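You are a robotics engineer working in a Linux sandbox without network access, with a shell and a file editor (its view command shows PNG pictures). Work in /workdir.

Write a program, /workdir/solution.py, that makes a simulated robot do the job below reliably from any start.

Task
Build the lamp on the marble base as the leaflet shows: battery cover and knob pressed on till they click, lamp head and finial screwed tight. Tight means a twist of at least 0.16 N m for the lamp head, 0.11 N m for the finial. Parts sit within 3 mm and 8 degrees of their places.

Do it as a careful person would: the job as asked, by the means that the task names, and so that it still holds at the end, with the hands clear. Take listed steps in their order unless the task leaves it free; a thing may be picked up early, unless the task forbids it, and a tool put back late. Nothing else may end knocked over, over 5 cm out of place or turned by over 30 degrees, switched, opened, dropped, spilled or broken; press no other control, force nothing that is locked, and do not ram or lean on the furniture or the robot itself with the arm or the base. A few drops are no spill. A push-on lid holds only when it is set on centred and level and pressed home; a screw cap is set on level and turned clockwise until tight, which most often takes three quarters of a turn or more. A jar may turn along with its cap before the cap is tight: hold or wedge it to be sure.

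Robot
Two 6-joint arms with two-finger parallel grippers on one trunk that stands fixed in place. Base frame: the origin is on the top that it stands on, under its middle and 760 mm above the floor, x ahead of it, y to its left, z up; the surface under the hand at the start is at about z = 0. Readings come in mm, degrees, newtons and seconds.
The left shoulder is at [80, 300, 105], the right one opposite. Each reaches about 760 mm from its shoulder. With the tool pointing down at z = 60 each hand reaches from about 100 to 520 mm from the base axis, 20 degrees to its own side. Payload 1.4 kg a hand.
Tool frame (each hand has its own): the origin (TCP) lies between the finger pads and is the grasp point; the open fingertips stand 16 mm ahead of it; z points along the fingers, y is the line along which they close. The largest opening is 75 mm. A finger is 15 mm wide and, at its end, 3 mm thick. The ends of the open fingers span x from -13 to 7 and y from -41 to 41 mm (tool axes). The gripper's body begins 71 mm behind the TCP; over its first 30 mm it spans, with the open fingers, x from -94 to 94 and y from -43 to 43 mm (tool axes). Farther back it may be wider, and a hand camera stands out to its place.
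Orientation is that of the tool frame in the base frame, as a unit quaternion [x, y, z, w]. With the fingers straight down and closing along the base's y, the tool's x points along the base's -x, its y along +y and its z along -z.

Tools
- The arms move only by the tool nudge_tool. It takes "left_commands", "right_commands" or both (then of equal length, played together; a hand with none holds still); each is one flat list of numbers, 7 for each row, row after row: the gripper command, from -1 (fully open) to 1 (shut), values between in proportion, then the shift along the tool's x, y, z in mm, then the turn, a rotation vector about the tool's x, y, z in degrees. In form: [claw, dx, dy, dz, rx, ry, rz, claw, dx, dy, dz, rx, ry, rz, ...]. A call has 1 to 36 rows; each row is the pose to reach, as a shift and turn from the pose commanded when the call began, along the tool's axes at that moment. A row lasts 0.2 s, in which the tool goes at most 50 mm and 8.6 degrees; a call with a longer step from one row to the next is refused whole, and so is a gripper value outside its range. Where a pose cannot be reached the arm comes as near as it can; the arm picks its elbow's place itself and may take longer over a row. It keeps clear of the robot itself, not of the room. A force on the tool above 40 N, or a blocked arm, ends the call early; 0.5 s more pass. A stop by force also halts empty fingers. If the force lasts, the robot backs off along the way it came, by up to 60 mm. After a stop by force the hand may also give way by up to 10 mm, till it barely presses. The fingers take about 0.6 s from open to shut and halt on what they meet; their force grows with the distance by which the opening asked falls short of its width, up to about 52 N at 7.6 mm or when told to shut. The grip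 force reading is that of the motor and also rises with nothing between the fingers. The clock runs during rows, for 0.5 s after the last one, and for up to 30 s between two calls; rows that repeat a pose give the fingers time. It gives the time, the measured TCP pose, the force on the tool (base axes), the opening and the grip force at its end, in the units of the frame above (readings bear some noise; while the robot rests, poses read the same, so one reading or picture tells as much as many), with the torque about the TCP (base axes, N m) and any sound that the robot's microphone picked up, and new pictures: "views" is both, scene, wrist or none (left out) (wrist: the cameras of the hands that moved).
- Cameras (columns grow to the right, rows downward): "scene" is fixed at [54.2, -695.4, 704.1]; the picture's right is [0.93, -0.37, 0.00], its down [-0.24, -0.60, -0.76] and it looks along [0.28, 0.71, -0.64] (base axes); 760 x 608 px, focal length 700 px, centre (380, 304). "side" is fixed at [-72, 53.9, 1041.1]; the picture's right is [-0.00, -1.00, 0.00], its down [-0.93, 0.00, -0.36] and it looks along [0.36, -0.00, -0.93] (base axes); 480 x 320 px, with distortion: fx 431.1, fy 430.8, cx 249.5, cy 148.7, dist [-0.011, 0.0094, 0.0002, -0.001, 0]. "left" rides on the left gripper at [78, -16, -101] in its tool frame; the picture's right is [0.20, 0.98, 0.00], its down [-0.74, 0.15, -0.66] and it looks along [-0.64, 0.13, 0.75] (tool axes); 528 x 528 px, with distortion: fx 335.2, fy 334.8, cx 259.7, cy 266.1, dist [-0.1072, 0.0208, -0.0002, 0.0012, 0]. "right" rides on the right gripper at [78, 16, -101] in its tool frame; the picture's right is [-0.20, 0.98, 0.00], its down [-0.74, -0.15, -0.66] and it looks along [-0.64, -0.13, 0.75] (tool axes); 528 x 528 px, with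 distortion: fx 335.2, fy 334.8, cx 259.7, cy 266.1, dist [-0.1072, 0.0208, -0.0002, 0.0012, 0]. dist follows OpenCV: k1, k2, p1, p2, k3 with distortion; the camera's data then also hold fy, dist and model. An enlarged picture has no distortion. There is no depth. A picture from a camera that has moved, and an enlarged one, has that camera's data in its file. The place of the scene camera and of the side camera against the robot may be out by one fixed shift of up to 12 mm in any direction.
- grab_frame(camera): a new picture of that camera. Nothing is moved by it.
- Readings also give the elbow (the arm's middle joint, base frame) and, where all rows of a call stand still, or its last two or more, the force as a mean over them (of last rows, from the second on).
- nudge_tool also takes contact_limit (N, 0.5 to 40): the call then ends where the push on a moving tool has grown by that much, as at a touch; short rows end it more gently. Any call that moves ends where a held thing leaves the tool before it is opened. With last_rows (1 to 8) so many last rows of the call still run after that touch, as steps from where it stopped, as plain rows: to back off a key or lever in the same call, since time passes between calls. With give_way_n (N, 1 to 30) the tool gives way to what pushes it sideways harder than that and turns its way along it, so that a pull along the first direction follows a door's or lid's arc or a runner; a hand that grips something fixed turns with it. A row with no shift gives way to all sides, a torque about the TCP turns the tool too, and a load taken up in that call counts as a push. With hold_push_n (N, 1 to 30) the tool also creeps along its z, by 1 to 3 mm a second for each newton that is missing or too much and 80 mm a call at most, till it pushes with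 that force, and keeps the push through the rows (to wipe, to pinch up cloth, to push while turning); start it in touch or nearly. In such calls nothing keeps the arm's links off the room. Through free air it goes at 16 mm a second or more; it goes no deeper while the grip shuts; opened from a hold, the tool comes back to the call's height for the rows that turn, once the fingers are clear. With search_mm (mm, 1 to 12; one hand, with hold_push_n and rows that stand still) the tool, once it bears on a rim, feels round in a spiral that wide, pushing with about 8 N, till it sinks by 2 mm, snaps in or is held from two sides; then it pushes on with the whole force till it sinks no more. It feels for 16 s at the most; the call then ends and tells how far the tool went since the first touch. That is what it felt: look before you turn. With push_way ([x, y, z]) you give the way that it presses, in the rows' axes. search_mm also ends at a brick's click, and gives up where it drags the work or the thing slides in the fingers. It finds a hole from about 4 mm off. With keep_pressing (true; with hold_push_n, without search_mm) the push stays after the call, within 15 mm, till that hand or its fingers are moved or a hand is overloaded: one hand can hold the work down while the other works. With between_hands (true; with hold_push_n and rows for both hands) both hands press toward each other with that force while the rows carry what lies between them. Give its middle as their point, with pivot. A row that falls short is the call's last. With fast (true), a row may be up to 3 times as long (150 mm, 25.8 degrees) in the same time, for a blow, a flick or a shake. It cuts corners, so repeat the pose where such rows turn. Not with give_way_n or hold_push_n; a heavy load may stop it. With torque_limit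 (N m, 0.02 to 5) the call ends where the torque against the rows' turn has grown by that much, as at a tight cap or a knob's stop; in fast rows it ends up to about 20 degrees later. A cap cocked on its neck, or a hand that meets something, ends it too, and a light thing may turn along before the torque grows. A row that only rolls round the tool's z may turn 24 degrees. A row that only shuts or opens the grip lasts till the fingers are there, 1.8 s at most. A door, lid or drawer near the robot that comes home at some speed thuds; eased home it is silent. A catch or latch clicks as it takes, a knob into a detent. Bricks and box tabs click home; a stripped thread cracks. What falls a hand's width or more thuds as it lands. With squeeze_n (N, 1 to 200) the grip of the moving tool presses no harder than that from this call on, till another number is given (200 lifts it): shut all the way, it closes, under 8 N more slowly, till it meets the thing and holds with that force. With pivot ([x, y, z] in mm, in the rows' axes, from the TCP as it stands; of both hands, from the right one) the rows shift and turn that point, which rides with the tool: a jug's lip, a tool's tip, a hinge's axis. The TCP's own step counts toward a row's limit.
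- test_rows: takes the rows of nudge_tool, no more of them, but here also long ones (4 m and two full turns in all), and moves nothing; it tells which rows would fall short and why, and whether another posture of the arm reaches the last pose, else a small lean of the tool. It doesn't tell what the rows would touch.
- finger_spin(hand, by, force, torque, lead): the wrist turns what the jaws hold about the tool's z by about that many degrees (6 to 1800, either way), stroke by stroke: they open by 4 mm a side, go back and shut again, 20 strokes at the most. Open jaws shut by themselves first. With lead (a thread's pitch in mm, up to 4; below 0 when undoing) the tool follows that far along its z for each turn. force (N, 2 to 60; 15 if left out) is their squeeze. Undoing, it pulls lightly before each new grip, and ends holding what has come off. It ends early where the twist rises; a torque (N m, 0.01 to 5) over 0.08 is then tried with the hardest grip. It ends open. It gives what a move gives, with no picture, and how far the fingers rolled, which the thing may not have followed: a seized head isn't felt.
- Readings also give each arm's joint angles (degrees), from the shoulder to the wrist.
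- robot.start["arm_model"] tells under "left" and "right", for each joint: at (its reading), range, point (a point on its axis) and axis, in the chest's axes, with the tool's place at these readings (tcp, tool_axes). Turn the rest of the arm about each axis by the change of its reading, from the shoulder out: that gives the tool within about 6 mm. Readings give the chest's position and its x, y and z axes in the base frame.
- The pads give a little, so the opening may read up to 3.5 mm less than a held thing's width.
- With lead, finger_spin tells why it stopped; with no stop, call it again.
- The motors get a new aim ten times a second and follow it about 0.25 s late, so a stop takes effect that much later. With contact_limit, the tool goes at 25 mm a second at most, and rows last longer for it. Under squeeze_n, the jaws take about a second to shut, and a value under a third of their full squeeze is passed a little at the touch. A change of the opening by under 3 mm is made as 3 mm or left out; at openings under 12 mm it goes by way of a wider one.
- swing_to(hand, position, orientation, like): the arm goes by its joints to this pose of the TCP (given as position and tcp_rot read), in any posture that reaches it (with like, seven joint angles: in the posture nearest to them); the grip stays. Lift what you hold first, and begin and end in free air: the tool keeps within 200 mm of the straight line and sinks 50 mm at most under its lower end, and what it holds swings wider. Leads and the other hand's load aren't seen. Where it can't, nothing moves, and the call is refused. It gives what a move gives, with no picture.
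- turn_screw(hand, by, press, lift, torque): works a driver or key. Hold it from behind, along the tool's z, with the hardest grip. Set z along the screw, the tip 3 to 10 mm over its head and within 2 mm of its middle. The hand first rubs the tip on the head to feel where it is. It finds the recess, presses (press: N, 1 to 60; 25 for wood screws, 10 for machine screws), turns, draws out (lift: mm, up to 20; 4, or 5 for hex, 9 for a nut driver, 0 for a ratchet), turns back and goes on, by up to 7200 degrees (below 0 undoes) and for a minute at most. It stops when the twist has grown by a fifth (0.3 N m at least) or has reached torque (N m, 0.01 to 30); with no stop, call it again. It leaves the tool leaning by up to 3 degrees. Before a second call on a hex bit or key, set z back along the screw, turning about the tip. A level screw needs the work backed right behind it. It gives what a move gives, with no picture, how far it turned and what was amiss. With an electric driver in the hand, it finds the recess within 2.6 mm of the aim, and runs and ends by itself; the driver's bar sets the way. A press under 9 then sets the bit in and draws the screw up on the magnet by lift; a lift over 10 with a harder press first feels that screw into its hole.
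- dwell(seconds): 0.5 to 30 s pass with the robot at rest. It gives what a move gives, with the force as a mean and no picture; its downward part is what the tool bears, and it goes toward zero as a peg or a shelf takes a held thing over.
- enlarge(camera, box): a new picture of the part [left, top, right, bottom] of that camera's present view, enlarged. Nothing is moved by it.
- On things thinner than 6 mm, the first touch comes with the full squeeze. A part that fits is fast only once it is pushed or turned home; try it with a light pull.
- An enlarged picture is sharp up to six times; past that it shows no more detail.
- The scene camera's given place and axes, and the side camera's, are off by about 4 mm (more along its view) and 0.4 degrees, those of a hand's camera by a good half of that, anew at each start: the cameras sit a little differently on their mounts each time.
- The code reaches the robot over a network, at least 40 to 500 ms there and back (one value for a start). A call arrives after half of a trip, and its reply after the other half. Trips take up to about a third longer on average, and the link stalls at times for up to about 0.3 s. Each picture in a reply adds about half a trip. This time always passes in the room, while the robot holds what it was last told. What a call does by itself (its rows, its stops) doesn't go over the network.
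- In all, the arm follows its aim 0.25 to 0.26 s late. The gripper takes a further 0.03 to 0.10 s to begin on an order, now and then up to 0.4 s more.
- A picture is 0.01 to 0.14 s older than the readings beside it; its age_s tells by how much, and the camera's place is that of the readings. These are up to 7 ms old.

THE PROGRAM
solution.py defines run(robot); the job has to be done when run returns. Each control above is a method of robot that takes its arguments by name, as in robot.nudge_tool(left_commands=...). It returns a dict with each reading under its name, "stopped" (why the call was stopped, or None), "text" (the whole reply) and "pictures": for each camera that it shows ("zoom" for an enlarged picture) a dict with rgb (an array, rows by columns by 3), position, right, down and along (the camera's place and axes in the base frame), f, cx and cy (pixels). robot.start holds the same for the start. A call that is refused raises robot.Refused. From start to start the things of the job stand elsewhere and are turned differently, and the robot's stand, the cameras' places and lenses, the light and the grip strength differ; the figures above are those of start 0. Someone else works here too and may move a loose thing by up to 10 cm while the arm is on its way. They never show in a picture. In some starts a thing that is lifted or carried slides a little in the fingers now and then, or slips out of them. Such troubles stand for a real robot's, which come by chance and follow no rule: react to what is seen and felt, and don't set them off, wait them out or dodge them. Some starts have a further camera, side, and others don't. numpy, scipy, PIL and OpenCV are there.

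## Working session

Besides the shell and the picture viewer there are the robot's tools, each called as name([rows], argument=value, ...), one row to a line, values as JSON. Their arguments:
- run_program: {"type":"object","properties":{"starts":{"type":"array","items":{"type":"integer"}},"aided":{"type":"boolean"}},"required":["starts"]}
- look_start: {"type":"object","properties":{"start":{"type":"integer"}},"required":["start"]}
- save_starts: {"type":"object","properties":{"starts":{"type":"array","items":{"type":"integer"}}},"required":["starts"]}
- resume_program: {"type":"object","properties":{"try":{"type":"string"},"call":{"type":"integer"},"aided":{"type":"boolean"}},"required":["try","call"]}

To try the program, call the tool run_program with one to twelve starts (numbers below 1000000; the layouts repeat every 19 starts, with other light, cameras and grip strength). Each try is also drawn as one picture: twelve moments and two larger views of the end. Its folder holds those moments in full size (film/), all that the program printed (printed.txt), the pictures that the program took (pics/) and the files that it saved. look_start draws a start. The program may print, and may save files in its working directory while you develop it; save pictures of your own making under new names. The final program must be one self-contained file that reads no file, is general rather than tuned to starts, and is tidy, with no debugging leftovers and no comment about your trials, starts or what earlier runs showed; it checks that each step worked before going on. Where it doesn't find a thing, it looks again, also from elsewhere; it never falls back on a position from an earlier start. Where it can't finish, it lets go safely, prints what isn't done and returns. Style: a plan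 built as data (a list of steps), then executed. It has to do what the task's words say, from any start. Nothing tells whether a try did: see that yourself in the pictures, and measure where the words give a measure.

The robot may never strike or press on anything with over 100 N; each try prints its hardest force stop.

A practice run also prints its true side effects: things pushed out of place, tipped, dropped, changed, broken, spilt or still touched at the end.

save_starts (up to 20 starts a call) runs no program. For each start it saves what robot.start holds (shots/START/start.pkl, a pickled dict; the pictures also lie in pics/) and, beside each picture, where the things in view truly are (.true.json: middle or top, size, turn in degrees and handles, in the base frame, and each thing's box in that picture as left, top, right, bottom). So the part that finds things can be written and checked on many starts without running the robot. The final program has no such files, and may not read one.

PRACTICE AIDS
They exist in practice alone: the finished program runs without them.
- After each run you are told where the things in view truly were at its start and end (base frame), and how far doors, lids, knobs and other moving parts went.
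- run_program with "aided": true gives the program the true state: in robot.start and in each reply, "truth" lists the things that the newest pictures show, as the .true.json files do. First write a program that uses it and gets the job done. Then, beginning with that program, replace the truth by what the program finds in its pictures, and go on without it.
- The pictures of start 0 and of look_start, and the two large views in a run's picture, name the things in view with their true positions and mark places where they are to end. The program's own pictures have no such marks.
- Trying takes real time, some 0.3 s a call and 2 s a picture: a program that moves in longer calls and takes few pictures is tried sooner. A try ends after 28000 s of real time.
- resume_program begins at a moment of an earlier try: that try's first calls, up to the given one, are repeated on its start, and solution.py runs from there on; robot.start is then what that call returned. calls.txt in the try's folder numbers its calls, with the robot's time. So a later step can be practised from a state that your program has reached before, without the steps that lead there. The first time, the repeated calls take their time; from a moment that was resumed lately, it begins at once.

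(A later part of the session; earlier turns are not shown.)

run_program(starts=[200,201,202,203,204,205,206,207,208,209,210,211])

```text
start 200: the program ran to its end; ended at 2190 s after 876 calls; force stops 0; side effects: none; picture: runs/035_start200/film.png
truly, at the start (base frame, mm): column foot middle [244.0, -289.0, 11.0], turned -160.0 degrees; clear block middle [335.0, -356.0, 18.0], turned -60.0 degrees; spacer ring middle [219.0, -420.0, 5.0], turned -126.0 degrees; amber block middle [471.0, -256.0, 17.0], turned 37.0 degrees; spacer ring middle [436.0, -322.0, 10.0], turned 170.0 degrees; green block middle [471.0, -417.0, 10.0], turned 40.0 degrees; spacer ring middle [284.0, -196.0, 10.0], turned -39.0 degrees; red bead middle [514.0, -351.0, 14.0], turned -72.0 degrees; battery pack middle [296.0, 242.0, 16.0], turned 6.0 degrees; diffuser tube middle [279.0, 338.0, 21.0], turned -120.0 degrees; lampshade middle [425.0, 194.0, 49.0], turned -87.0 degrees; battery cover middle [301.0, 135.0, 13.0], turned 1.0 degrees; dimmer knob middle [236.0, 124.0, 14.0], turned -141.0 degrees; lamp head middle [351.0, -262.0, 19.0], turned -86.0 degrees; finial middle [205.0, 172.0, 17.0], turned -28.0 degrees; lamp parts tray middle [373.0, -274.0, 6.0], turned -88.0 degrees
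truly, at the end (base frame, mm): column foot middle [396.0, -38.0, 38.0], turned -85.0 degrees; clear block middle [396.0, -38.0, 57.0], turned 0.0 degrees; spacer ring middle [396.0, -38.0, 139.0], turned 19.0 degrees; amber block middle [396.0, -39.0, 92.0], turned 1.0 degrees; spacer ring middle [395.0, -39.0, 109.0], turned -160.0 degrees; green block middle [395.0, -38.0, 124.0], turned 136.0 degrees; spacer ring middle [395.0, -38.0, 75.0], turned -69.0 degrees; red bead middle [396.0, -38.0, 153.0], turned -43.0 degrees; battery pack middle [397.0, -90.0, 31.0], turned -88.0 degrees; diffuser tube middle [395.0, -38.0, 199.0], turned 150.0 degrees; lampshade middle [395.0, -38.0, 194.0], turned -88.0 degrees; battery cover middle [397.0, -90.0, 40.0], turned -88.0 degrees; dimmer knob middle [394.0, 14.0, 41.0], turned -51.0 degrees; lamp head middle [395.0, -38.0, 203.0], turned 179.0 degrees; finial middle [395.0, -38.0, 249.0], turned 137.0 degrees; lamp parts tray middle [373.0, -274.0, 6.0], turned -88.0 degrees
truly, parts that move: kettle lid turns from 0 (shut) to 82 (open) degrees: -0 at the start, -0 to -0 on the way, -0 at the end
battery pack: the left arm stopped in row 8 (left hand): the held thing left the tool
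third ring: the third ring is not where it was
The lamp is built.

start 201: the program ran to its end; ended at 2251 s after 932 calls; force stops 0; side effects: none; picture: runs/035_start201/film.png
truly, at the start (base frame, mm): column foot middle [399.0, -139.0, 11.0], turned 178.0 degrees; clear block middle [303.0, -365.0, 13.0], turned 150.0 degrees; spacer ring middle [504.0, -132.0, 10.0], turned -87.0 degrees; amber block middle [485.0, -352.0, 12.0], turned -104.0 degrees; spacer ring middle [501.0, -217.0, 10.0], turned 5.0 degrees; green block middle [442.0, -223.0, 15.0], turned -89.0 degrees; spacer ring middle [241.0, -256.0, 10.0], turned -27.0 degrees; red bead middle [327.0, -153.0, 14.0], turned -9.0 degrees; battery pack middle [301.0, 296.0, 16.0], turned 9.0 degrees; diffuser tube middle [246.0, 165.0, 26.0], turned -84.0 degrees; lampshade middle [433.0, 255.0, 49.0], turned -84.0 degrees; battery cover middle [316.0, 233.0, 13.0], turned 102.0 degrees; dimmer knob middle [198.0, 385.0, 9.0], turned 6.0 degrees; lamp head middle [347.0, -254.0, 19.0], turned 28.0 degrees; finial middle [255.0, 282.0, 17.0], turned 45.0 degrees; lamp parts tray middle [358.0, 247.0, 6.0], turned -84.0 degrees
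truly, at the end (base frame, mm): column foot middle [418.0, 27.0, 38.0], turned -162.0 degrees; clear block middle [419.0, 27.0, 57.0], turned -177.0 degrees; spacer ring middle [419.0, 27.0, 75.0], turned -68.0 degrees; amber block middle [418.0, 27.0, 92.0], turned -85.0 degrees; spacer ring middle [419.0, 27.0, 109.0], turned 54.0 degrees; green block middle [418.0, 27.0, 124.0], turned -131.0 degrees; red bead middle [418.0, 27.0, 153.0], turned -5.0 degrees; battery pack middle [422.0, -25.0, 31.0], turned 94.0 degrees; diffuser tube middle [419.0, 27.0, 199.0], turned -145.0 degrees; lampshade middle [419.0, 27.0, 194.0], turned -89.0 degrees; battery cover middle [422.0, -25.0, 40.0], turned 94.0 degrees; dimmer knob middle [414.0, 79.0, 41.0], turned 86.0 degrees; lamp head middle [418.0, 27.0, 203.0], turned 165.0 degrees; finial middle [418.0, 27.0, 249.0], turned -109.0 degrees; lamp parts tray middle [358.0, 247.0, 6.0], turned -84.0 degrees; lamp parts tray middle [384.0, -198.0, 6.0], turned -87.0 degrees
The lamp is built.

start 202: the program ran to its end; ended at 2218 s after 868 calls; force stops 0; side effects: none; picture: runs/035_start202/film.png
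truly, at the start (base frame, mm): column foot middle [391.0, -174.0, 11.0], turned -177.0 degrees; clear block middle [336.0, -292.0, 18.0], turned -94.0 degrees; spacer ring middle [411.0, -237.0, 10.0], turned -49.0 degrees; amber block middle [456.0, -154.0, 17.0], turned -94.0 degrees; spacer ring middle [295.0, -202.0, 10.0], turned -3.0 degrees; green block middle [265.0, -365.0, 10.0], turned 120.0 degrees; spacer ring middle [467.0, -362.0, 5.0], turned 28.0 degrees; red bead middle [406.0, -369.0, 9.0], turned 83.0 degrees; battery pack middle [308.0, 405.0, 11.0], turned 41.0 degrees; diffuser tube middle [242.0, 187.0, 26.0], turned -95.0 degrees; lampshade middle [443.0, 238.0, 49.0], turned -95.0 degrees; battery cover middle [312.0, 199.0, 13.0], turned -7.0 degrees; dimmer knob middle [245.0, 408.0, 9.0], turned -51.0 degrees; lamp head middle [276.0, -261.0, 19.0], turned -6.0 degrees; finial middle [240.0, 254.0, 17.0], turned 14.0 degrees; lamp parts tray middle [368.0, 246.0, 6.0], turned -95.0 degrees
truly, at the end (base frame, mm): column foot middle [388.0, 13.0, 38.0], turned -137.0 degrees; clear block middle [388.0, 13.0, 57.0], turned -12.0 degrees; spacer ring middle [388.0, 13.0, 75.0], turned -57.0 degrees; amber block middle [388.0, 12.0, 92.0], turned -50.0 degrees; spacer ring middle [388.0, 12.0, 109.0], turned -10.0 degrees; green block middle [388.0, 12.0, 124.0], turned -95.0 degrees; spacer ring middle [387.0, 13.0, 139.0], turned 157.0 degrees; red bead middle [388.0, 12.0, 153.0], turned -150.0 degrees; battery pack middle [384.0, -39.0, 31.0], turned -95.0 degrees; diffuser tube middle [388.0, 13.0, 199.0], turned -163.0 degrees; lampshade middle [388.0, 13.0, 194.0], turned -95.0 degrees; battery cover middle [384.0, -39.0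, 40.0], turned 86.0 degrees; dimmer knob middle [391.0, 65.0, 41.0], turned 51.0 degrees; lamp head middle [388.0, 13.0, 203.0], turned 162.0 degrees; finial middle [388.0, 13.0, 249.0], turned -138.0 degrees; lamp parts tray middle [341.0, -219.0, 6.0], turned -94.0 degrees
lampshade: the left arm stopped in row 6 (left hand): the held thing left the tool
The lamp is built.

start 203: the program ran to its end; ended at 2343 s after 1017 calls; force stops 0; side effects: none; picture: runs/035_start203/film.png
truly, at the start (base frame, mm): column foot middle [271.0, -336.0, 11.0], turned -84.0 degrees; clear block middle [412.0, -322.0, 18.0], turned -29.0 degrees; spacer ring middle [259.0, -402.0, 10.0], turned -122.0 degrees; amber block middle [482.0, -241.0, 17.0], turned -84.0 degrees; spacer ring middle [393.0, -475.0, 5.0], turned 165.0 degrees; green block middle [489.0, -315.0, 15.0], turned 18.0 degrees; spacer ring middle [324.0, -365.0, 10.0], turned 71.0 degrees; red bead middle [400.0, -407.0, 14.0], turned 8.0 degrees; battery pack middle [274.0, 192.0, 16.0], turned 9.0 degrees; diffuser tube middle [220.0, 61.0, 26.0], turned -84.0 degrees; lampshade middle [406.0, 150.0, 49.0], turned -84.0 degrees; battery cover middle [287.0, 64.0, 13.0], turned -22.0 degrees; dimmer knob middle [205.0, 205.0, 14.0], turned -84.0 degrees; lamp head middle [497.0, -456.0, 17.0], turned 3.0 degrees; finial middle [206.0, 145.0, 17.0], turned -53.0 degrees; lamp parts tray middle [380.0, -325.0, 6.0], turned -84.0 degrees
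truly, at the end (base frame, mm): column foot middle [385.0, -88.0, 38.0], turned -3.0 degrees; clear block middle [385.0, -88.0, 57.0], turned 6.0 degrees; spacer ring middle [385.0, -88.0, 109.0], turned -115.0 degrees; amber block middle [385.0, -88.0, 92.0], turned -84.0 degrees; spacer ring middle [385.0, -88.0, 139.0], turned -114.0 degrees; green block middle [385.0, -89.0, 124.0], turned 50.0 degrees; spacer ring middle [385.0, -88.0, 75.0], turned 123.0 degrees; red bead middle [385.0, -88.0, 153.0], turned 59.0 degrees; battery pack middle [391.0, -140.0, 31.0], turned -84.0 degrees; diffuser tube middle [384.0, -88.0, 199.0], turned -109.0 degrees; lampshade middle [385.0, -89.0, 194.0], turned -85.0 degrees; battery cover middle [391.0, -140.0, 40.0], turned -84.0 degrees; dimmer knob middle [380.0, -36.0, 41.0], turned 14.0 degrees; lamp head middle [385.0, -88.0, 203.0], turned -167.0 degrees; finial middle [385.0, -88.0, 249.0], turned 128.0 degrees; kettle lid middle [450.0, 402.0, 215.0], turned to -0.0 degrees (shut 0.0, open 82.0)
truly, parts that move: kettle lid turns from 0 (shut) to 82 (open) degrees: -0 at the start, -0 to -0 on the way, -0 at the end
lampshade: the lampshade does not go on
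The lamp is built.

start 204: the program ran to its end; ended at 2178 s after 883 calls; force stops 0; side effects: none; picture: runs/035_start204/film.png
truly, at the start (base frame, mm): column foot middle [305.0, -286.0, 11.0], turned -84.0 degrees; clear block middle [385.0, -281.0, 18.0], turned -60.0 degrees; spacer ring middle [294.0, -236.0, 10.0], turned -9.0 degrees; amber block middle [494.0, -201.0, 17.0], turned 73.0 degrees; spacer ring middle [423.0, -424.0, 5.0], turned -100.0 degrees; green block middle [360.0, -214.0, 15.0], turned 8.0 degrees; spacer ring middle [283.0, -437.0, 5.0], turned -115.0 degrees; red bead middle [562.0, -407.0, 9.0], turned 167.0 degrees; battery pack middle [279.0, 253.0, 16.0], turned -18.0 degrees; diffuser tube middle [239.0, 95.0, 26.0], turned -71.0 degrees; lampshade middle [432.0, 227.0, 49.0], turned 2.0 degrees; battery cover middle [291.0, 156.0, 13.0], turned -5.0 degrees; dimmer knob middle [226.0, 279.0, 14.0], turned -149.0 degrees; lamp head middle [518.0, -286.0, 19.0], turned 153.0 degrees; finial middle [216.0, 217.0, 17.0], turned -29.0 degrees; lamp parts tray middle [414.0, -274.0, 6.0], turned -84.0 degrees
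truly, at the end (base frame, mm): column foot middle [419.0, -38.0, 38.0], turned -18.0 degrees; clear block middle [418.0, -37.0, 57.0], turned -39.0 degrees; spacer ring middle [418.0, -38.0, 75.0], turned 43.0 degrees; amber block middle [418.0, -37.0, 92.0], turned 50.0 degrees; spacer ring middle [419.0, -38.0, 139.0], turned -20.0 degrees; green block middle [419.0, -37.0, 124.0], turned 6.0 degrees; spacer ring middle [419.0, -38.0, 109.0], turned -35.0 degrees; red bead middle [419.0, -38.0, 153.0], turned -113.0 degrees; battery pack middle [424.0, -89.0, 31.0], turned -83.0 degrees; diffuser tube middle [418.0, -37.0, 199.0], turned -98.0 degrees; lampshade middle [418.0, -38.0, 194.0], turned -86.0 degrees; battery cover middle [424.0, -89.0, 40.0], turned -83.0 degrees; dimmer knob middle [413.0, 14.0, 41.0], turned 172.0 degrees; lamp head middle [418.0, -37.0, 203.0], turned 144.0 degrees; finial middle [418.0, -37.0, 249.0], turned 114.0 degrees; kettle lid middle [480.0, 453.0, 215.0], turned to -0.0 degrees (shut 0.0, open 82.0)
truly, parts that move: kettle lid turns from 0 (shut) to 82 (open) degrees: -0 at the start, -0 to -0 on the way, -0 at the end
The lamp is built.

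start 205: the program ran to its end; ended at 1946 s after 838 calls; force stops 0; side effects: none; picture: runs/035_start205/film.png
truly, at the start (base frame, mm): column foot middle [254.0, -397.0, 6.0], turned -170.0 degrees; clear block middle [243.0, -164.0, 18.0], turned -57.0 degrees; spacer ring middle [257.0, -267.0, 10.0], turned -37.0 degrees; amber block middle [490.0, -389.0, 12.0], turned 59.0 degrees; spacer ring middle [392.0, -389.0, 5.0], turned 73.0 degrees; green block middle [326.0, -185.0, 15.0], turned 168.0 degrees; spacer ring middle [469.0, -152.0, 10.0], turned 114.0 degrees; red bead middle [370.0, -251.0, 14.0], turned 147.0 degrees; battery pack middle [291.0, 248.0, 16.0], turned 8.0 degrees; diffuser tube middle [246.0, 141.0, 26.0], turned -44.0 degrees; lampshade middle [429.0, 232.0, 49.0], turned -88.0 degrees; battery cover middle [304.0, 175.0, 13.0], turned 0.0 degrees; dimmer knob middle [299.0, 378.0, 9.0], turned 36.0 degrees; lamp head middle [445.0, -246.0, 19.0], turned -11.0 degrees; finial middle [213.0, 236.0, 17.0], turned -123.0 degrees; lamp parts tray middle [373.0, -241.0, 6.0], turned -88.0 degrees
truly, at the end (base frame, mm): column foot middle [394.0, -5.0, 38.0], turned -46.0 degrees; clear block middle [394.0, -5.0, 57.0], turned 2.0 degrees; spacer ring middle [393.0, -4.0, 75.0], turned -49.0 degrees; amber block middle [393.0, -5.0, 92.0], turned 137.0 degrees; spacer ring middle [393.0, -5.0, 139.0], turned 105.0 degrees; green block middle [394.0, -5.0, 124.0], turned -179.0 degrees; spacer ring middle [393.0, -4.0, 109.0], turned 72.0 degrees; red bead middle [394.0, -4.0, 153.0], turned 180.0 degrees; battery pack middle [396.0, -57.0, 31.0], turned 92.0 degrees; diffuser tube middle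 [394.0, -4.0, 199.0], turned 0.0 degrees; lampshade middle [393.0, -4.0, 194.0], turned -94.0 degrees; battery cover middle [396.0, -57.0, 40.0], turned 92.0 degrees; dimmer knob middle [391.0, 47.0, 41.0], turned 40.0 degrees; lamp head middle [394.0, -5.0, 203.0], turned 151.0 degrees; finial middle [394.0, -5.0, 249.0], turned -5.0 degrees; lamp parts tray middle [354.0, 229.0, 6.0], turned -88.0 degrees
truly, parts that move: kettle lid turns from 0 (shut) to 82 (open) degrees: -0 at the start, -0 to -0 on the way, -0 at the end
The lamp is built.

start 206: the program ran to its end; ended at 2145 s after 854 calls; force stops 0; side effects: none; picture: runs/035_start206/film.png
truly, at the start (base frame, mm): column foot middle [232.0, -266.0, 11.0], turned -39.0 degrees; clear block middle [380.0, -277.0, 18.0], turned -178.0 degrees; spacer ring middle [416.0, -209.0, 10.0], turned -8.0 degrees; amber block middle [479.0, -310.0, 17.0], turned 165.0 degrees; spacer ring middle [293.0, -383.0, 5.0], turned 130.0 degrees; green block middle [355.0, -342.0, 15.0], turned -66.0 degrees; spacer ring middle [482.0, -173.0, 10.0], turned 30.0 degrees; red bead middle [376.0, -400.0, 9.0], turned 89.0 degrees; battery pack middle [289.0, 276.0, 16.0], turned 64.0 degrees; diffuser tube middle [201.0, 147.0, 26.0], turned 42.0 degrees; lampshade middle [414.0, 205.0, 49.0], turned -92.0 degrees; battery cover middle [283.0, 209.0, 13.0], turned 179.0 degrees; dimmer knob middle [212.0, 205.0, 14.0], turned -25.0 degrees; lamp head middle [361.0, -189.0, 19.0], turned 73.0 degrees; finial middle [267.0, 369.0, 12.0], turned -10.0 degrees; lamp parts tray middle [368.0, -248.0, 6.0], turned -89.0 degrees
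truly, at the end (base frame, mm): column foot middle [394.0, -13.0, 38.0], turned 11.0 degrees; clear block middle [394.0, -13.0, 57.0], turned 180.0 degrees; spacer ring middle [394.0, -13.0, 109.0], turned 35.0 degrees; amber block middle [394.0, -13.0, 92.0], turned -178.0 degrees; spacer ring middle [394.0, -12.0, 139.0], turned -115.0 degrees; green block middle [394.0, -13.0, 124.0], turned 44.0 degrees; spacer ring middle [394.0, -13.0, 75.0], turned 90.0 degrees; red bead middle [394.0, -13.0, 153.0], turned -169.0 degrees; battery pack middle [395.0, -65.0, 31.0], turned 90.0 degrees; diffuser tube middle [394.0, -13.0, 199.0], turned -5.0 degrees; lampshade middle [395.0, -13.0, 194.0], turned -94.0 degrees; battery cover middle [395.0, -65.0, 40.0], turned -89.0 degrees; lamp head middle [394.0, -13.0, 203.0], turned 152.0 degrees; finial middle [394.0, -13.0, 249.0], turned 66.0 degrees; lamp parts tray middle [368.0, -248.0, 6.0], turned -89.0 degrees; lamp parts tray middle [339.0, 208.0, 6.0], turned -92.0 degrees
column foot: the column foot is not where it was
The lamp is built.

start 207: the program ran to its end; ended at 1911 s after 866 calls; force stops 0; side effects: none; picture: runs/035_start207/film.png
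truly, at the start (base frame, mm): column foot middle [433.0, -270.0, 11.0], turned -14.0 degrees; clear block middle [479.0, -347.0, 13.0], turned 50.0 degrees; spacer ring middle [448.0, -158.0, 10.0], turned -78.0 degrees; amber block middle [495.0, -122.0, 17.0], turned -86.0 degrees; spacer ring middle [383.0, -344.0, 5.0], turned -125.0 degrees; green block middle [376.0, -147.0, 15.0], turned 94.0 degrees; red bead middle [313.0, -367.0, 9.0], turned 36.0 degrees; battery pack middle [317.0, 278.0, 16.0], turned -102.0 degrees; diffuser tube middle [236.0, 172.0, 26.0], turned 8.0 degrees; lampshade middle [441.0, 270.0, 49.0], turned -84.0 degrees; battery cover middle [320.0, 206.0, 13.0], turned 4.0 degrees; dimmer knob middle [267.0, 345.0, 14.0], turned 124.0 degrees; lamp head middle [509.0, -192.0, 19.0], turned 98.0 degrees; finial middle [241.0, 233.0, 17.0], turned -156.0 degrees; lamp parts tray middle [366.0, 263.0, 6.0], turned -84.0 degrees; lamp parts tray middle [390.0, -202.0, 6.0], turned -86.0 degrees
truly, at the end (base frame, mm): column foot middle [420.0, 32.0, 38.0], turned 24.0 degrees; clear block middle [419.0, 32.0, 57.0], turned 141.0 degrees; amber block middle [419.0, 32.0, 92.0], turned -130.0 degrees; green block middle [420.0, 32.0, 124.0], turned 94.0 degrees; spacer ring middle [420.0, 32.0, 109.0], turned 178.0 degrees; diffuser tube middle [420.0, 32.0, 199.0], turned -49.0 degrees; lampshade middle [420.0, 32.0, 194.0], turned -85.0 degrees; battery cover middle [424.0, -20.0, 40.0], turned 95.0 degrees; dimmer knob middle [414.0, 84.0, 41.0], turned 84.0 degrees; lamp head middle [419.0, 32.0, 203.0], turned 171.0 degrees; finial middle [419.0, 32.0, 249.0], turned -28.0 degrees; lamp parts tray middle [366.0, 263.0,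 6.0], turned -84.0 degrees; lamp parts tray middle [390.0, -202.0, 6.0], turned -86.0 degrees; kettle lid middle [485.0, 522.0, 215.0], turned to -0.0 degrees (shut 0.0, open 82.0); water jug middle [235.0, 572.0, 105.0], turned 116.0 degrees; marble lamp base middle [419.0, 32.0, 85.0], turned -85.0 degrees
truly, parts that move: kettle lid turns from 0 (shut) to 82 (open) degrees: -0 at the start, -0 to -0 on the way, -0 at the end
The lamp is built.

start 208: the program ran to its end; ended at 2185 s after 914 calls; force stops 0; side effects: none; picture: runs/035_start208/film.png
truly, at the start (base frame, mm): column foot middle [194.0, -181.0, 11.0], turned 118.0 degrees; clear block middle [297.0, -300.0, 18.0], turned 88.0 degrees; spacer ring middle [456.0, -230.0, 10.0], turned -63.0 degrees; amber block middle [450.0, -156.0, 17.0], turned -127.0 degrees; spacer ring middle [250.0, -367.0, 5.0], turned 124.0 degrees; green block middle [271.0, -163.0, 15.0], turned -48.0 degrees; spacer ring middle [376.0, -225.0, 10.0], turned 174.0 degrees; red bead middle [340.0, -380.0, 9.0], turned -74.0 degrees; battery pack middle [296.0, 207.0, 16.0], turned 127.0 degrees; diffuser tube middle [218.0, 186.0, 26.0], turned -96.0 degrees; lampshade middle [419.0, 235.0, 49.0], turned -96.0 degrees; battery cover middle [248.0, 316.0, 13.0], turned 157.0 degrees; lamp head middle [437.0, -290.0, 19.0], turned -104.0 degrees; finial middle [247.0, 399.0, 12.0], turned -56.0 degrees; lamp parts tray middle [345.0, 243.0, 6.0], turned -96.0 degrees; lamp parts tray middle [325.0, -226.0, 6.0], turned -97.0 degrees
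truly, at the end (base frame, mm): column foot middle [381.0, 4.0, 38.0], turned 167.0 degrees; clear block middle [381.0, 4.0, 57.0], turned 83.0 degrees; spacer ring middle [381.0, 5.0, 109.0], turned -85.0 degrees; amber block middle [381.0, 4.0, 92.0], turned -143.0 degrees; spacer ring middle [382.0, 4.0, 139.0], turned -111.0 degrees; green block middle [381.0, 4.0, 124.0], turned -53.0 degrees; spacer ring middle [381.0, 4.0, 75.0], turned -165.0 degrees; red bead middle [381.0, 5.0, 153.0], turned -39.0 degrees; battery pack middle [375.0, -47.0, 31.0], turned 84.0 degrees; diffuser tube middle [381.0, 4.0, 199.0], turned -166.0 degrees; lampshade middle [380.0, 5.0, 194.0], turned -100.0 degrees; battery cover middle [375.0, -47.0, 40.0], turned 84.0 degrees; lamp head middle [381.0, 4.0, 203.0], turned -170.0 degrees; finial middle [381.0, 4.0, 249.0], turned 17.0 degrees; lamp parts tray middle [325.0, -226.0, 6.0], turned -97.0 degrees; lamp parts tray middle [345.0, 243.0, 6.0], turned -96.0 degrees
truly, parts that move: kettle lid turns from 0 (shut) to 82 (open) degrees: -0 at the start, -0 to -0 on the way, -0 at the end
amber block: the right arm stopped in row 7 (right hand): the held thing left the tool
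second ring: the right arm stopped in row 7 (right hand): the held thing left the tool
lampshade: the lampshade is not where it was
The lamp is built.

start 209: the program ran to its end; ended at 2048 s after 902 calls; force stops 0; side effects: none; picture: runs/035_start209/film.png
truly, at the start (base frame, mm): column foot middle [285.0, -199.0, 11.0], turned -108.0 degrees; clear block middle [306.0, -280.0, 18.0], turned -95.0 degrees; spacer ring middle [321.0, -136.0, 10.0], turned -129.0 degrees; amber block middle [505.0, -103.0, 17.0], turned -84.0 degrees; spacer ring middle [378.0, -343.0, 5.0], turned 149.0 degrees; green block middle [433.0, -123.0, 15.0], turned 26.0 degrees; spacer ring middle [510.0, -325.0, 5.0], turned 60.0 degrees; red bead middle [477.0, -250.0, 14.0], turned 95.0 degrees; battery pack middle [291.0, 356.0, 16.0], turned -123.0 degrees; diffuser tube middle [230.0, 194.0, 26.0], turned -84.0 degrees; lampshade middle [417.0, 283.0, 49.0], turned -84.0 degrees; battery cover middle [283.0, 280.0, 13.0], turned 151.0 degrees; dimmer knob middle [202.0, 418.0, 9.0], turned -60.0 degrees; lamp head middle [424.0, -219.0, 19.0], turned -23.0 degrees; finial middle [209.0, 262.0, 17.0], turned -108.0 degrees; lamp parts tray middle [342.0, 276.0, 6.0], turned -84.0 degrees
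truly, at the end (base frame, mm): column foot middle [409.0, 51.0, 38.0], turned -28.0 degrees; clear block middle [409.0, 51.0, 57.0], turned 3.0 degrees; spacer ring middle [409.0, 51.0, 75.0], turned -110.0 degrees; amber block middle [410.0, 51.0, 92.0], turned -40.0 degrees; spacer ring middle [409.0, 51.0, 139.0], turned -178.0 degrees; green block middle [409.0, 50.0, 124.0], turned 49.0 degrees; spacer ring middle [410.0, 51.0, 109.0], turned 91.0 degrees; red bead middle [410.0, 51.0, 153.0], turned 144.0 degrees; battery pack middle [414.0, -1.0, 31.0], turned -84.0 degrees; diffuser tube middle [409.0, 52.0, 199.0], turned -154.0 degrees; lampshade middle [409.0, 51.0, 194.0], turned -93.0 degrees; battery cover middle [414.0, -1.0, 40.0], turned 96.0 degrees; dimmer knob middle [404.0, 103.0, 41.0], turned 5.0 degrees; lamp head middle [409.0, 51.0, 203.0], turned -176.0 degrees; finial middle [409.0, 51.0, 249.0], turned 138.0 degrees; lamp parts tray middle [342.0, 276.0, 6.0], turned -84.0 degrees
amber block: the amber block is not where it was
The lamp is built.

start 210: the program ran to its end; ended at 1935 s after 837 calls; force stops 0; side effects: none; picture: runs/035_start210/film.png
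truly, at the start (base frame, mm): column foot middle [184.0, -163.0, 11.0], turned -93.0 degrees; clear block middle [234.0, -246.0, 18.0], turned -127.0 degrees; spacer ring middle [230.0, -317.0, 5.0], turned -37.0 degrees; amber block middle [408.0, -102.0, 17.0], turned -93.0 degrees; spacer ring middle [347.0, -162.0, 10.0], turned -38.0 degrees; green block middle [247.0, -82.0, 15.0], turned 20.0 degrees; spacer ring middle [359.0, -326.0, 5.0], turned -122.0 degrees; red bead middle [428.0, -260.0, 14.0], turned -72.0 degrees; battery pack middle [297.0, 384.0, 16.0], turned -9.0 degrees; diffuser tube middle [196.0, 237.0, 26.0], turned -93.0 degrees; lampshade middle [394.0, 296.0, 49.0], turned -93.0 degrees; battery cover middle [265.0, 251.0, 13.0], turned -5.0 degrees; lamp head middle [411.0, -162.0, 19.0], turned 25.0 degrees; finial middle [225.0, 335.0, 17.0], turned 98.0 degrees; lamp parts tray middle [319.0, 300.0, 6.0], turned -93.0 degrees; lamp parts tray middle [294.0, -169.0, 6.0], turned -93.0 degrees
truly, at the end (base frame, mm): column foot middle [337.0, 64.0, 38.0], turned -53.0 degrees; clear block middle [337.0, 65.0, 57.0], turned -2.0 degrees; spacer ring middle [338.0, 64.0, 139.0], turned 93.0 degrees; amber block middle [338.0, 64.0, 92.0], turned -94.0 degrees; spacer ring middle [337.0, 64.0, 75.0], turned -13.0 degrees; green block middle [338.0, 65.0, 124.0], turned -4.0 degrees; spacer ring middle [338.0, 64.0, 109.0], turned -67.0 degrees; red bead middle [338.0, 65.0, 153.0], turned -3.0 degrees; battery pack middle [334.0, 13.0, 31.0], turned -93.0 degrees; diffuser tube middle [338.0, 65.0, 199.0], turned -39.0 degrees; lampshade middle [338.0, 65.0, 194.0], turned -97.0 degrees; battery cover middle [334.0, 13.0,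 40.0], turned 87.0 degrees; dimmer knob middle [340.0, 117.0, 41.0], turned -173.0 degrees; lamp head middle [337.0, 65.0, 203.0], turned -160.0 degrees; finial middle [337.0, 65.0, 249.0], turned -41.0 degrees; lamp parts tray middle [319.0, 300.0, 6.0], turned -93.0 degrees
truly, parts that move: kettle lid turns from 0 (shut) to 82 (open) degrees: -0 at the start, -0 to -0 on the way, -0 at the end
The lamp is built.

start 211: the program ran to its end; ended at 2058 s after 941 calls; force stops 0; side effects: none; picture: runs/035_start211/film.png
truly, at the start (base frame, mm): column foot middle [233.0, -160.0, 11.0], turned -169.0 degrees; clear block middle [316.0, -256.0, 18.0], turned -35.0 degrees; spacer ring middle [497.0, -228.0, 10.0], turned 134.0 degrees; amber block middle [464.0, -100.0, 17.0], turned -89.0 degrees; spacer ring middle [385.0, -308.0, 5.0], turned -91.0 degrees; green block middle [239.0, -227.0, 15.0], turned 174.0 degrees; spacer ring middle [216.0, -311.0, 5.0], turned 58.0 degrees; red bead middle [293.0, -105.0, 14.0], turned -119.0 degrees; battery pack middle [159.0, 442.0, 10.0], turned 117.0 degrees; diffuser tube middle [229.0, 225.0, 26.0], turned -86.0 degrees; lampshade middle [419.0, 309.0, 49.0], turned -86.0 degrees; battery cover middle [296.0, 248.0, 13.0], turned 2.0 degrees; dimmer knob middle [229.0, 279.0, 14.0], turned -170.0 degrees; lamp head middle [443.0, -181.0, 19.0], turned 8.0 degrees; finial middle [246.0, 331.0, 17.0], turned 112.0 degrees; lamp parts tray middle [344.0, 303.0, 6.0], turned -86.0 degrees
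truly, at the end (base frame, mm): column foot middle [390.0, 71.0, 38.0], turned -104.0 degrees; clear block middle [390.0, 71.0, 57.0], turned 94.0 degrees; spacer ring middle [391.0, 71.0, 75.0], turned -176.0 degrees; amber block middle [390.0, 71.0, 92.0], turned -41.0 degrees; spacer ring middle [390.0, 71.0, 109.0], turned 32.0 degrees; green block middle [391.0, 71.0, 124.0], turned 139.0 degrees; spacer ring middle [390.0, 71.0, 139.0], turned -164.0 degrees; red bead middle [391.0, 71.0, 153.0], turned -115.0 degrees; battery pack middle [394.0, 19.0, 31.0], turned 94.0 degrees; diffuser tube middle [391.0, 71.0, 199.0], turned -174.0 degrees; lampshade middle [391.0, 71.0, 194.0], turned -91.0 degrees; battery cover middle [394.0, 19.0, 40.0], turned 93.0 degrees; lamp head middle [391.0, 71.0, 203.0], turned -161.0 degrees; finial middle [391.0, 71.0, 249.0], turned -18.0 degrees; lamp parts tray middle [344.0, 303.0, 6.0], turned -86.0 degrees; lamp parts tray middle [356.0, -175.0, 6.0], turned -89.0 degrees
green block: the green block is not in the fingers as it should be
The lamp is built.
```

```bash
cd /workdir; cmp solution.py dev/final_035.py && echo same; ls runs/035_start203 runs/035_start203/film; ls runs/035_start203/pics | tail -8; head -c 1500 runs/035_start203/calls.txt; echo; tail -n 12 runs/035_start203/calls.txt | cut -c1-400; for s in $(seq 200 211); do echo $s $(grep -ci "snap\|click" runs/035_start$s/calls.txt) $(grep -ci "thud\|crack" runs/035_start$s/calls.txt); done
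```

```text
same
runs/035_start203:
calls.txt
film
film.png
pics
printed.txt
solution.py

runs/035_start203/film:
00_0s.png
01_53s.png
02_123s.png
03_241s.png
04_363s.png
05_555s.png
06_762s.png
07_1114s.png
08_1305s.png
09_1609s.png
10_1900s.png
11_2343s.png
939_zoom.json
939_zoom.png
946_right.json
946_right.png
947_zoom.json
947_zoom.png
949_zoom.json
949_zoom.png
1 2.7 s nudge_tool
2 6.0 s nudge_tool
3 6.8 s swing_to
4 9.8 s nudge_tool
5 13.0 s nudge_tool
6 13.9 s swing_to
7 16.2 s nudge_tool
8 16.4 s grab_frame
9 19.4 s nudge_tool
10 19.6 s grab_frame
11 21.8 s nudge_tool
12 21.9 s grab_frame
13 25.7 s nudge_tool
14 25.9 s grab_frame
15 29.9 s nudge_tool
16 30.1 s grab_frame
17 33.1 s nudge_tool
18 33.2 s grab_frame
19 36.8 s nudge_tool
20 39.1 s nudge_tool
21 39.3 s grab_frame
22 42.3 s nudge_tool
23 42.5 s grab_frame
24 44.7 s nudge_tool
25 44.8 s grab_frame
26 48.6 s nudge_tool
27 48.8 s grab_frame
28 52.8 s nudge_tool
29 53.0 s grab_frame
30 56.0 s nudge_tool
31 56.1 s grab_frame
32 59.7 s nudge_tool
33 92.3 s nudge_tool
34 92.5 s grab_frame
35 95.1 s nudge_tool
36 95.3 s grab_frame
37 97.9 s nudge_tool
38 98.1 s grab_frame
39 101.2 s nudge_tool
40 101.3 s grab_frame
41 105.6 s nudge_tool
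42 105.8 s grab_frame
43 108.7 s nudge_tool
44 108.8 s grab_frame
45 114.6 s nudge_tool
46 114.7 s grab_frame
47 118.8 s nudge_tool
48 119.0 s grab_frame
49 122.7 s nudge_tool
50 122.9 s grab_frame
51 128.6 s nudge_tool
52 128.8 s grab_frame
53 136.0 s nudge_tool
54 136.1 s grab_frame
55 141.4 s nudge_tool
56 147.0 s nudge_tool
57 147.2 s grab_frame
58 150.3 s nudge_tool
59 150.4 s grab_frame
60 154.0 s nudge_tool
61 154.2 s grab_frame
62 157.4 s nudge_tool
63 157.6 s grab_frame
64 160.0 s nudge_tool
65 160.2 s grab_frame
66 164.1 s nudge_tool
67 164.3 s grab_frame
68 167.5 s nudge_tool
69 167.7 s grab_frame
70 170.0 s nudge_tool
71 170.2 s grab
1006 2316.1 s nudge_tool
1007 2318.5 s nudge_tool
1008 2322.0 s nudge_tool
1009 2323.1 s nudge_tool
1010 2325.8 s nudge_tool
1011 2328.5 s nudge_tool
1012 2332.0 s nudge_tool
1013 2333.3 s nudge_tool
1014 2335.7 s nudge_tool
1015 2335.8 s enlarge
1016 2336.1 s enlarge
1017 2342.5 s nudge_tool
200 0 0
201 0 0
202 0 0
203 0 0
204 0 0
205 0 0
206 0 0
207 0 0
208 0 0
209 0 0
210 0 0
211 0 0
```

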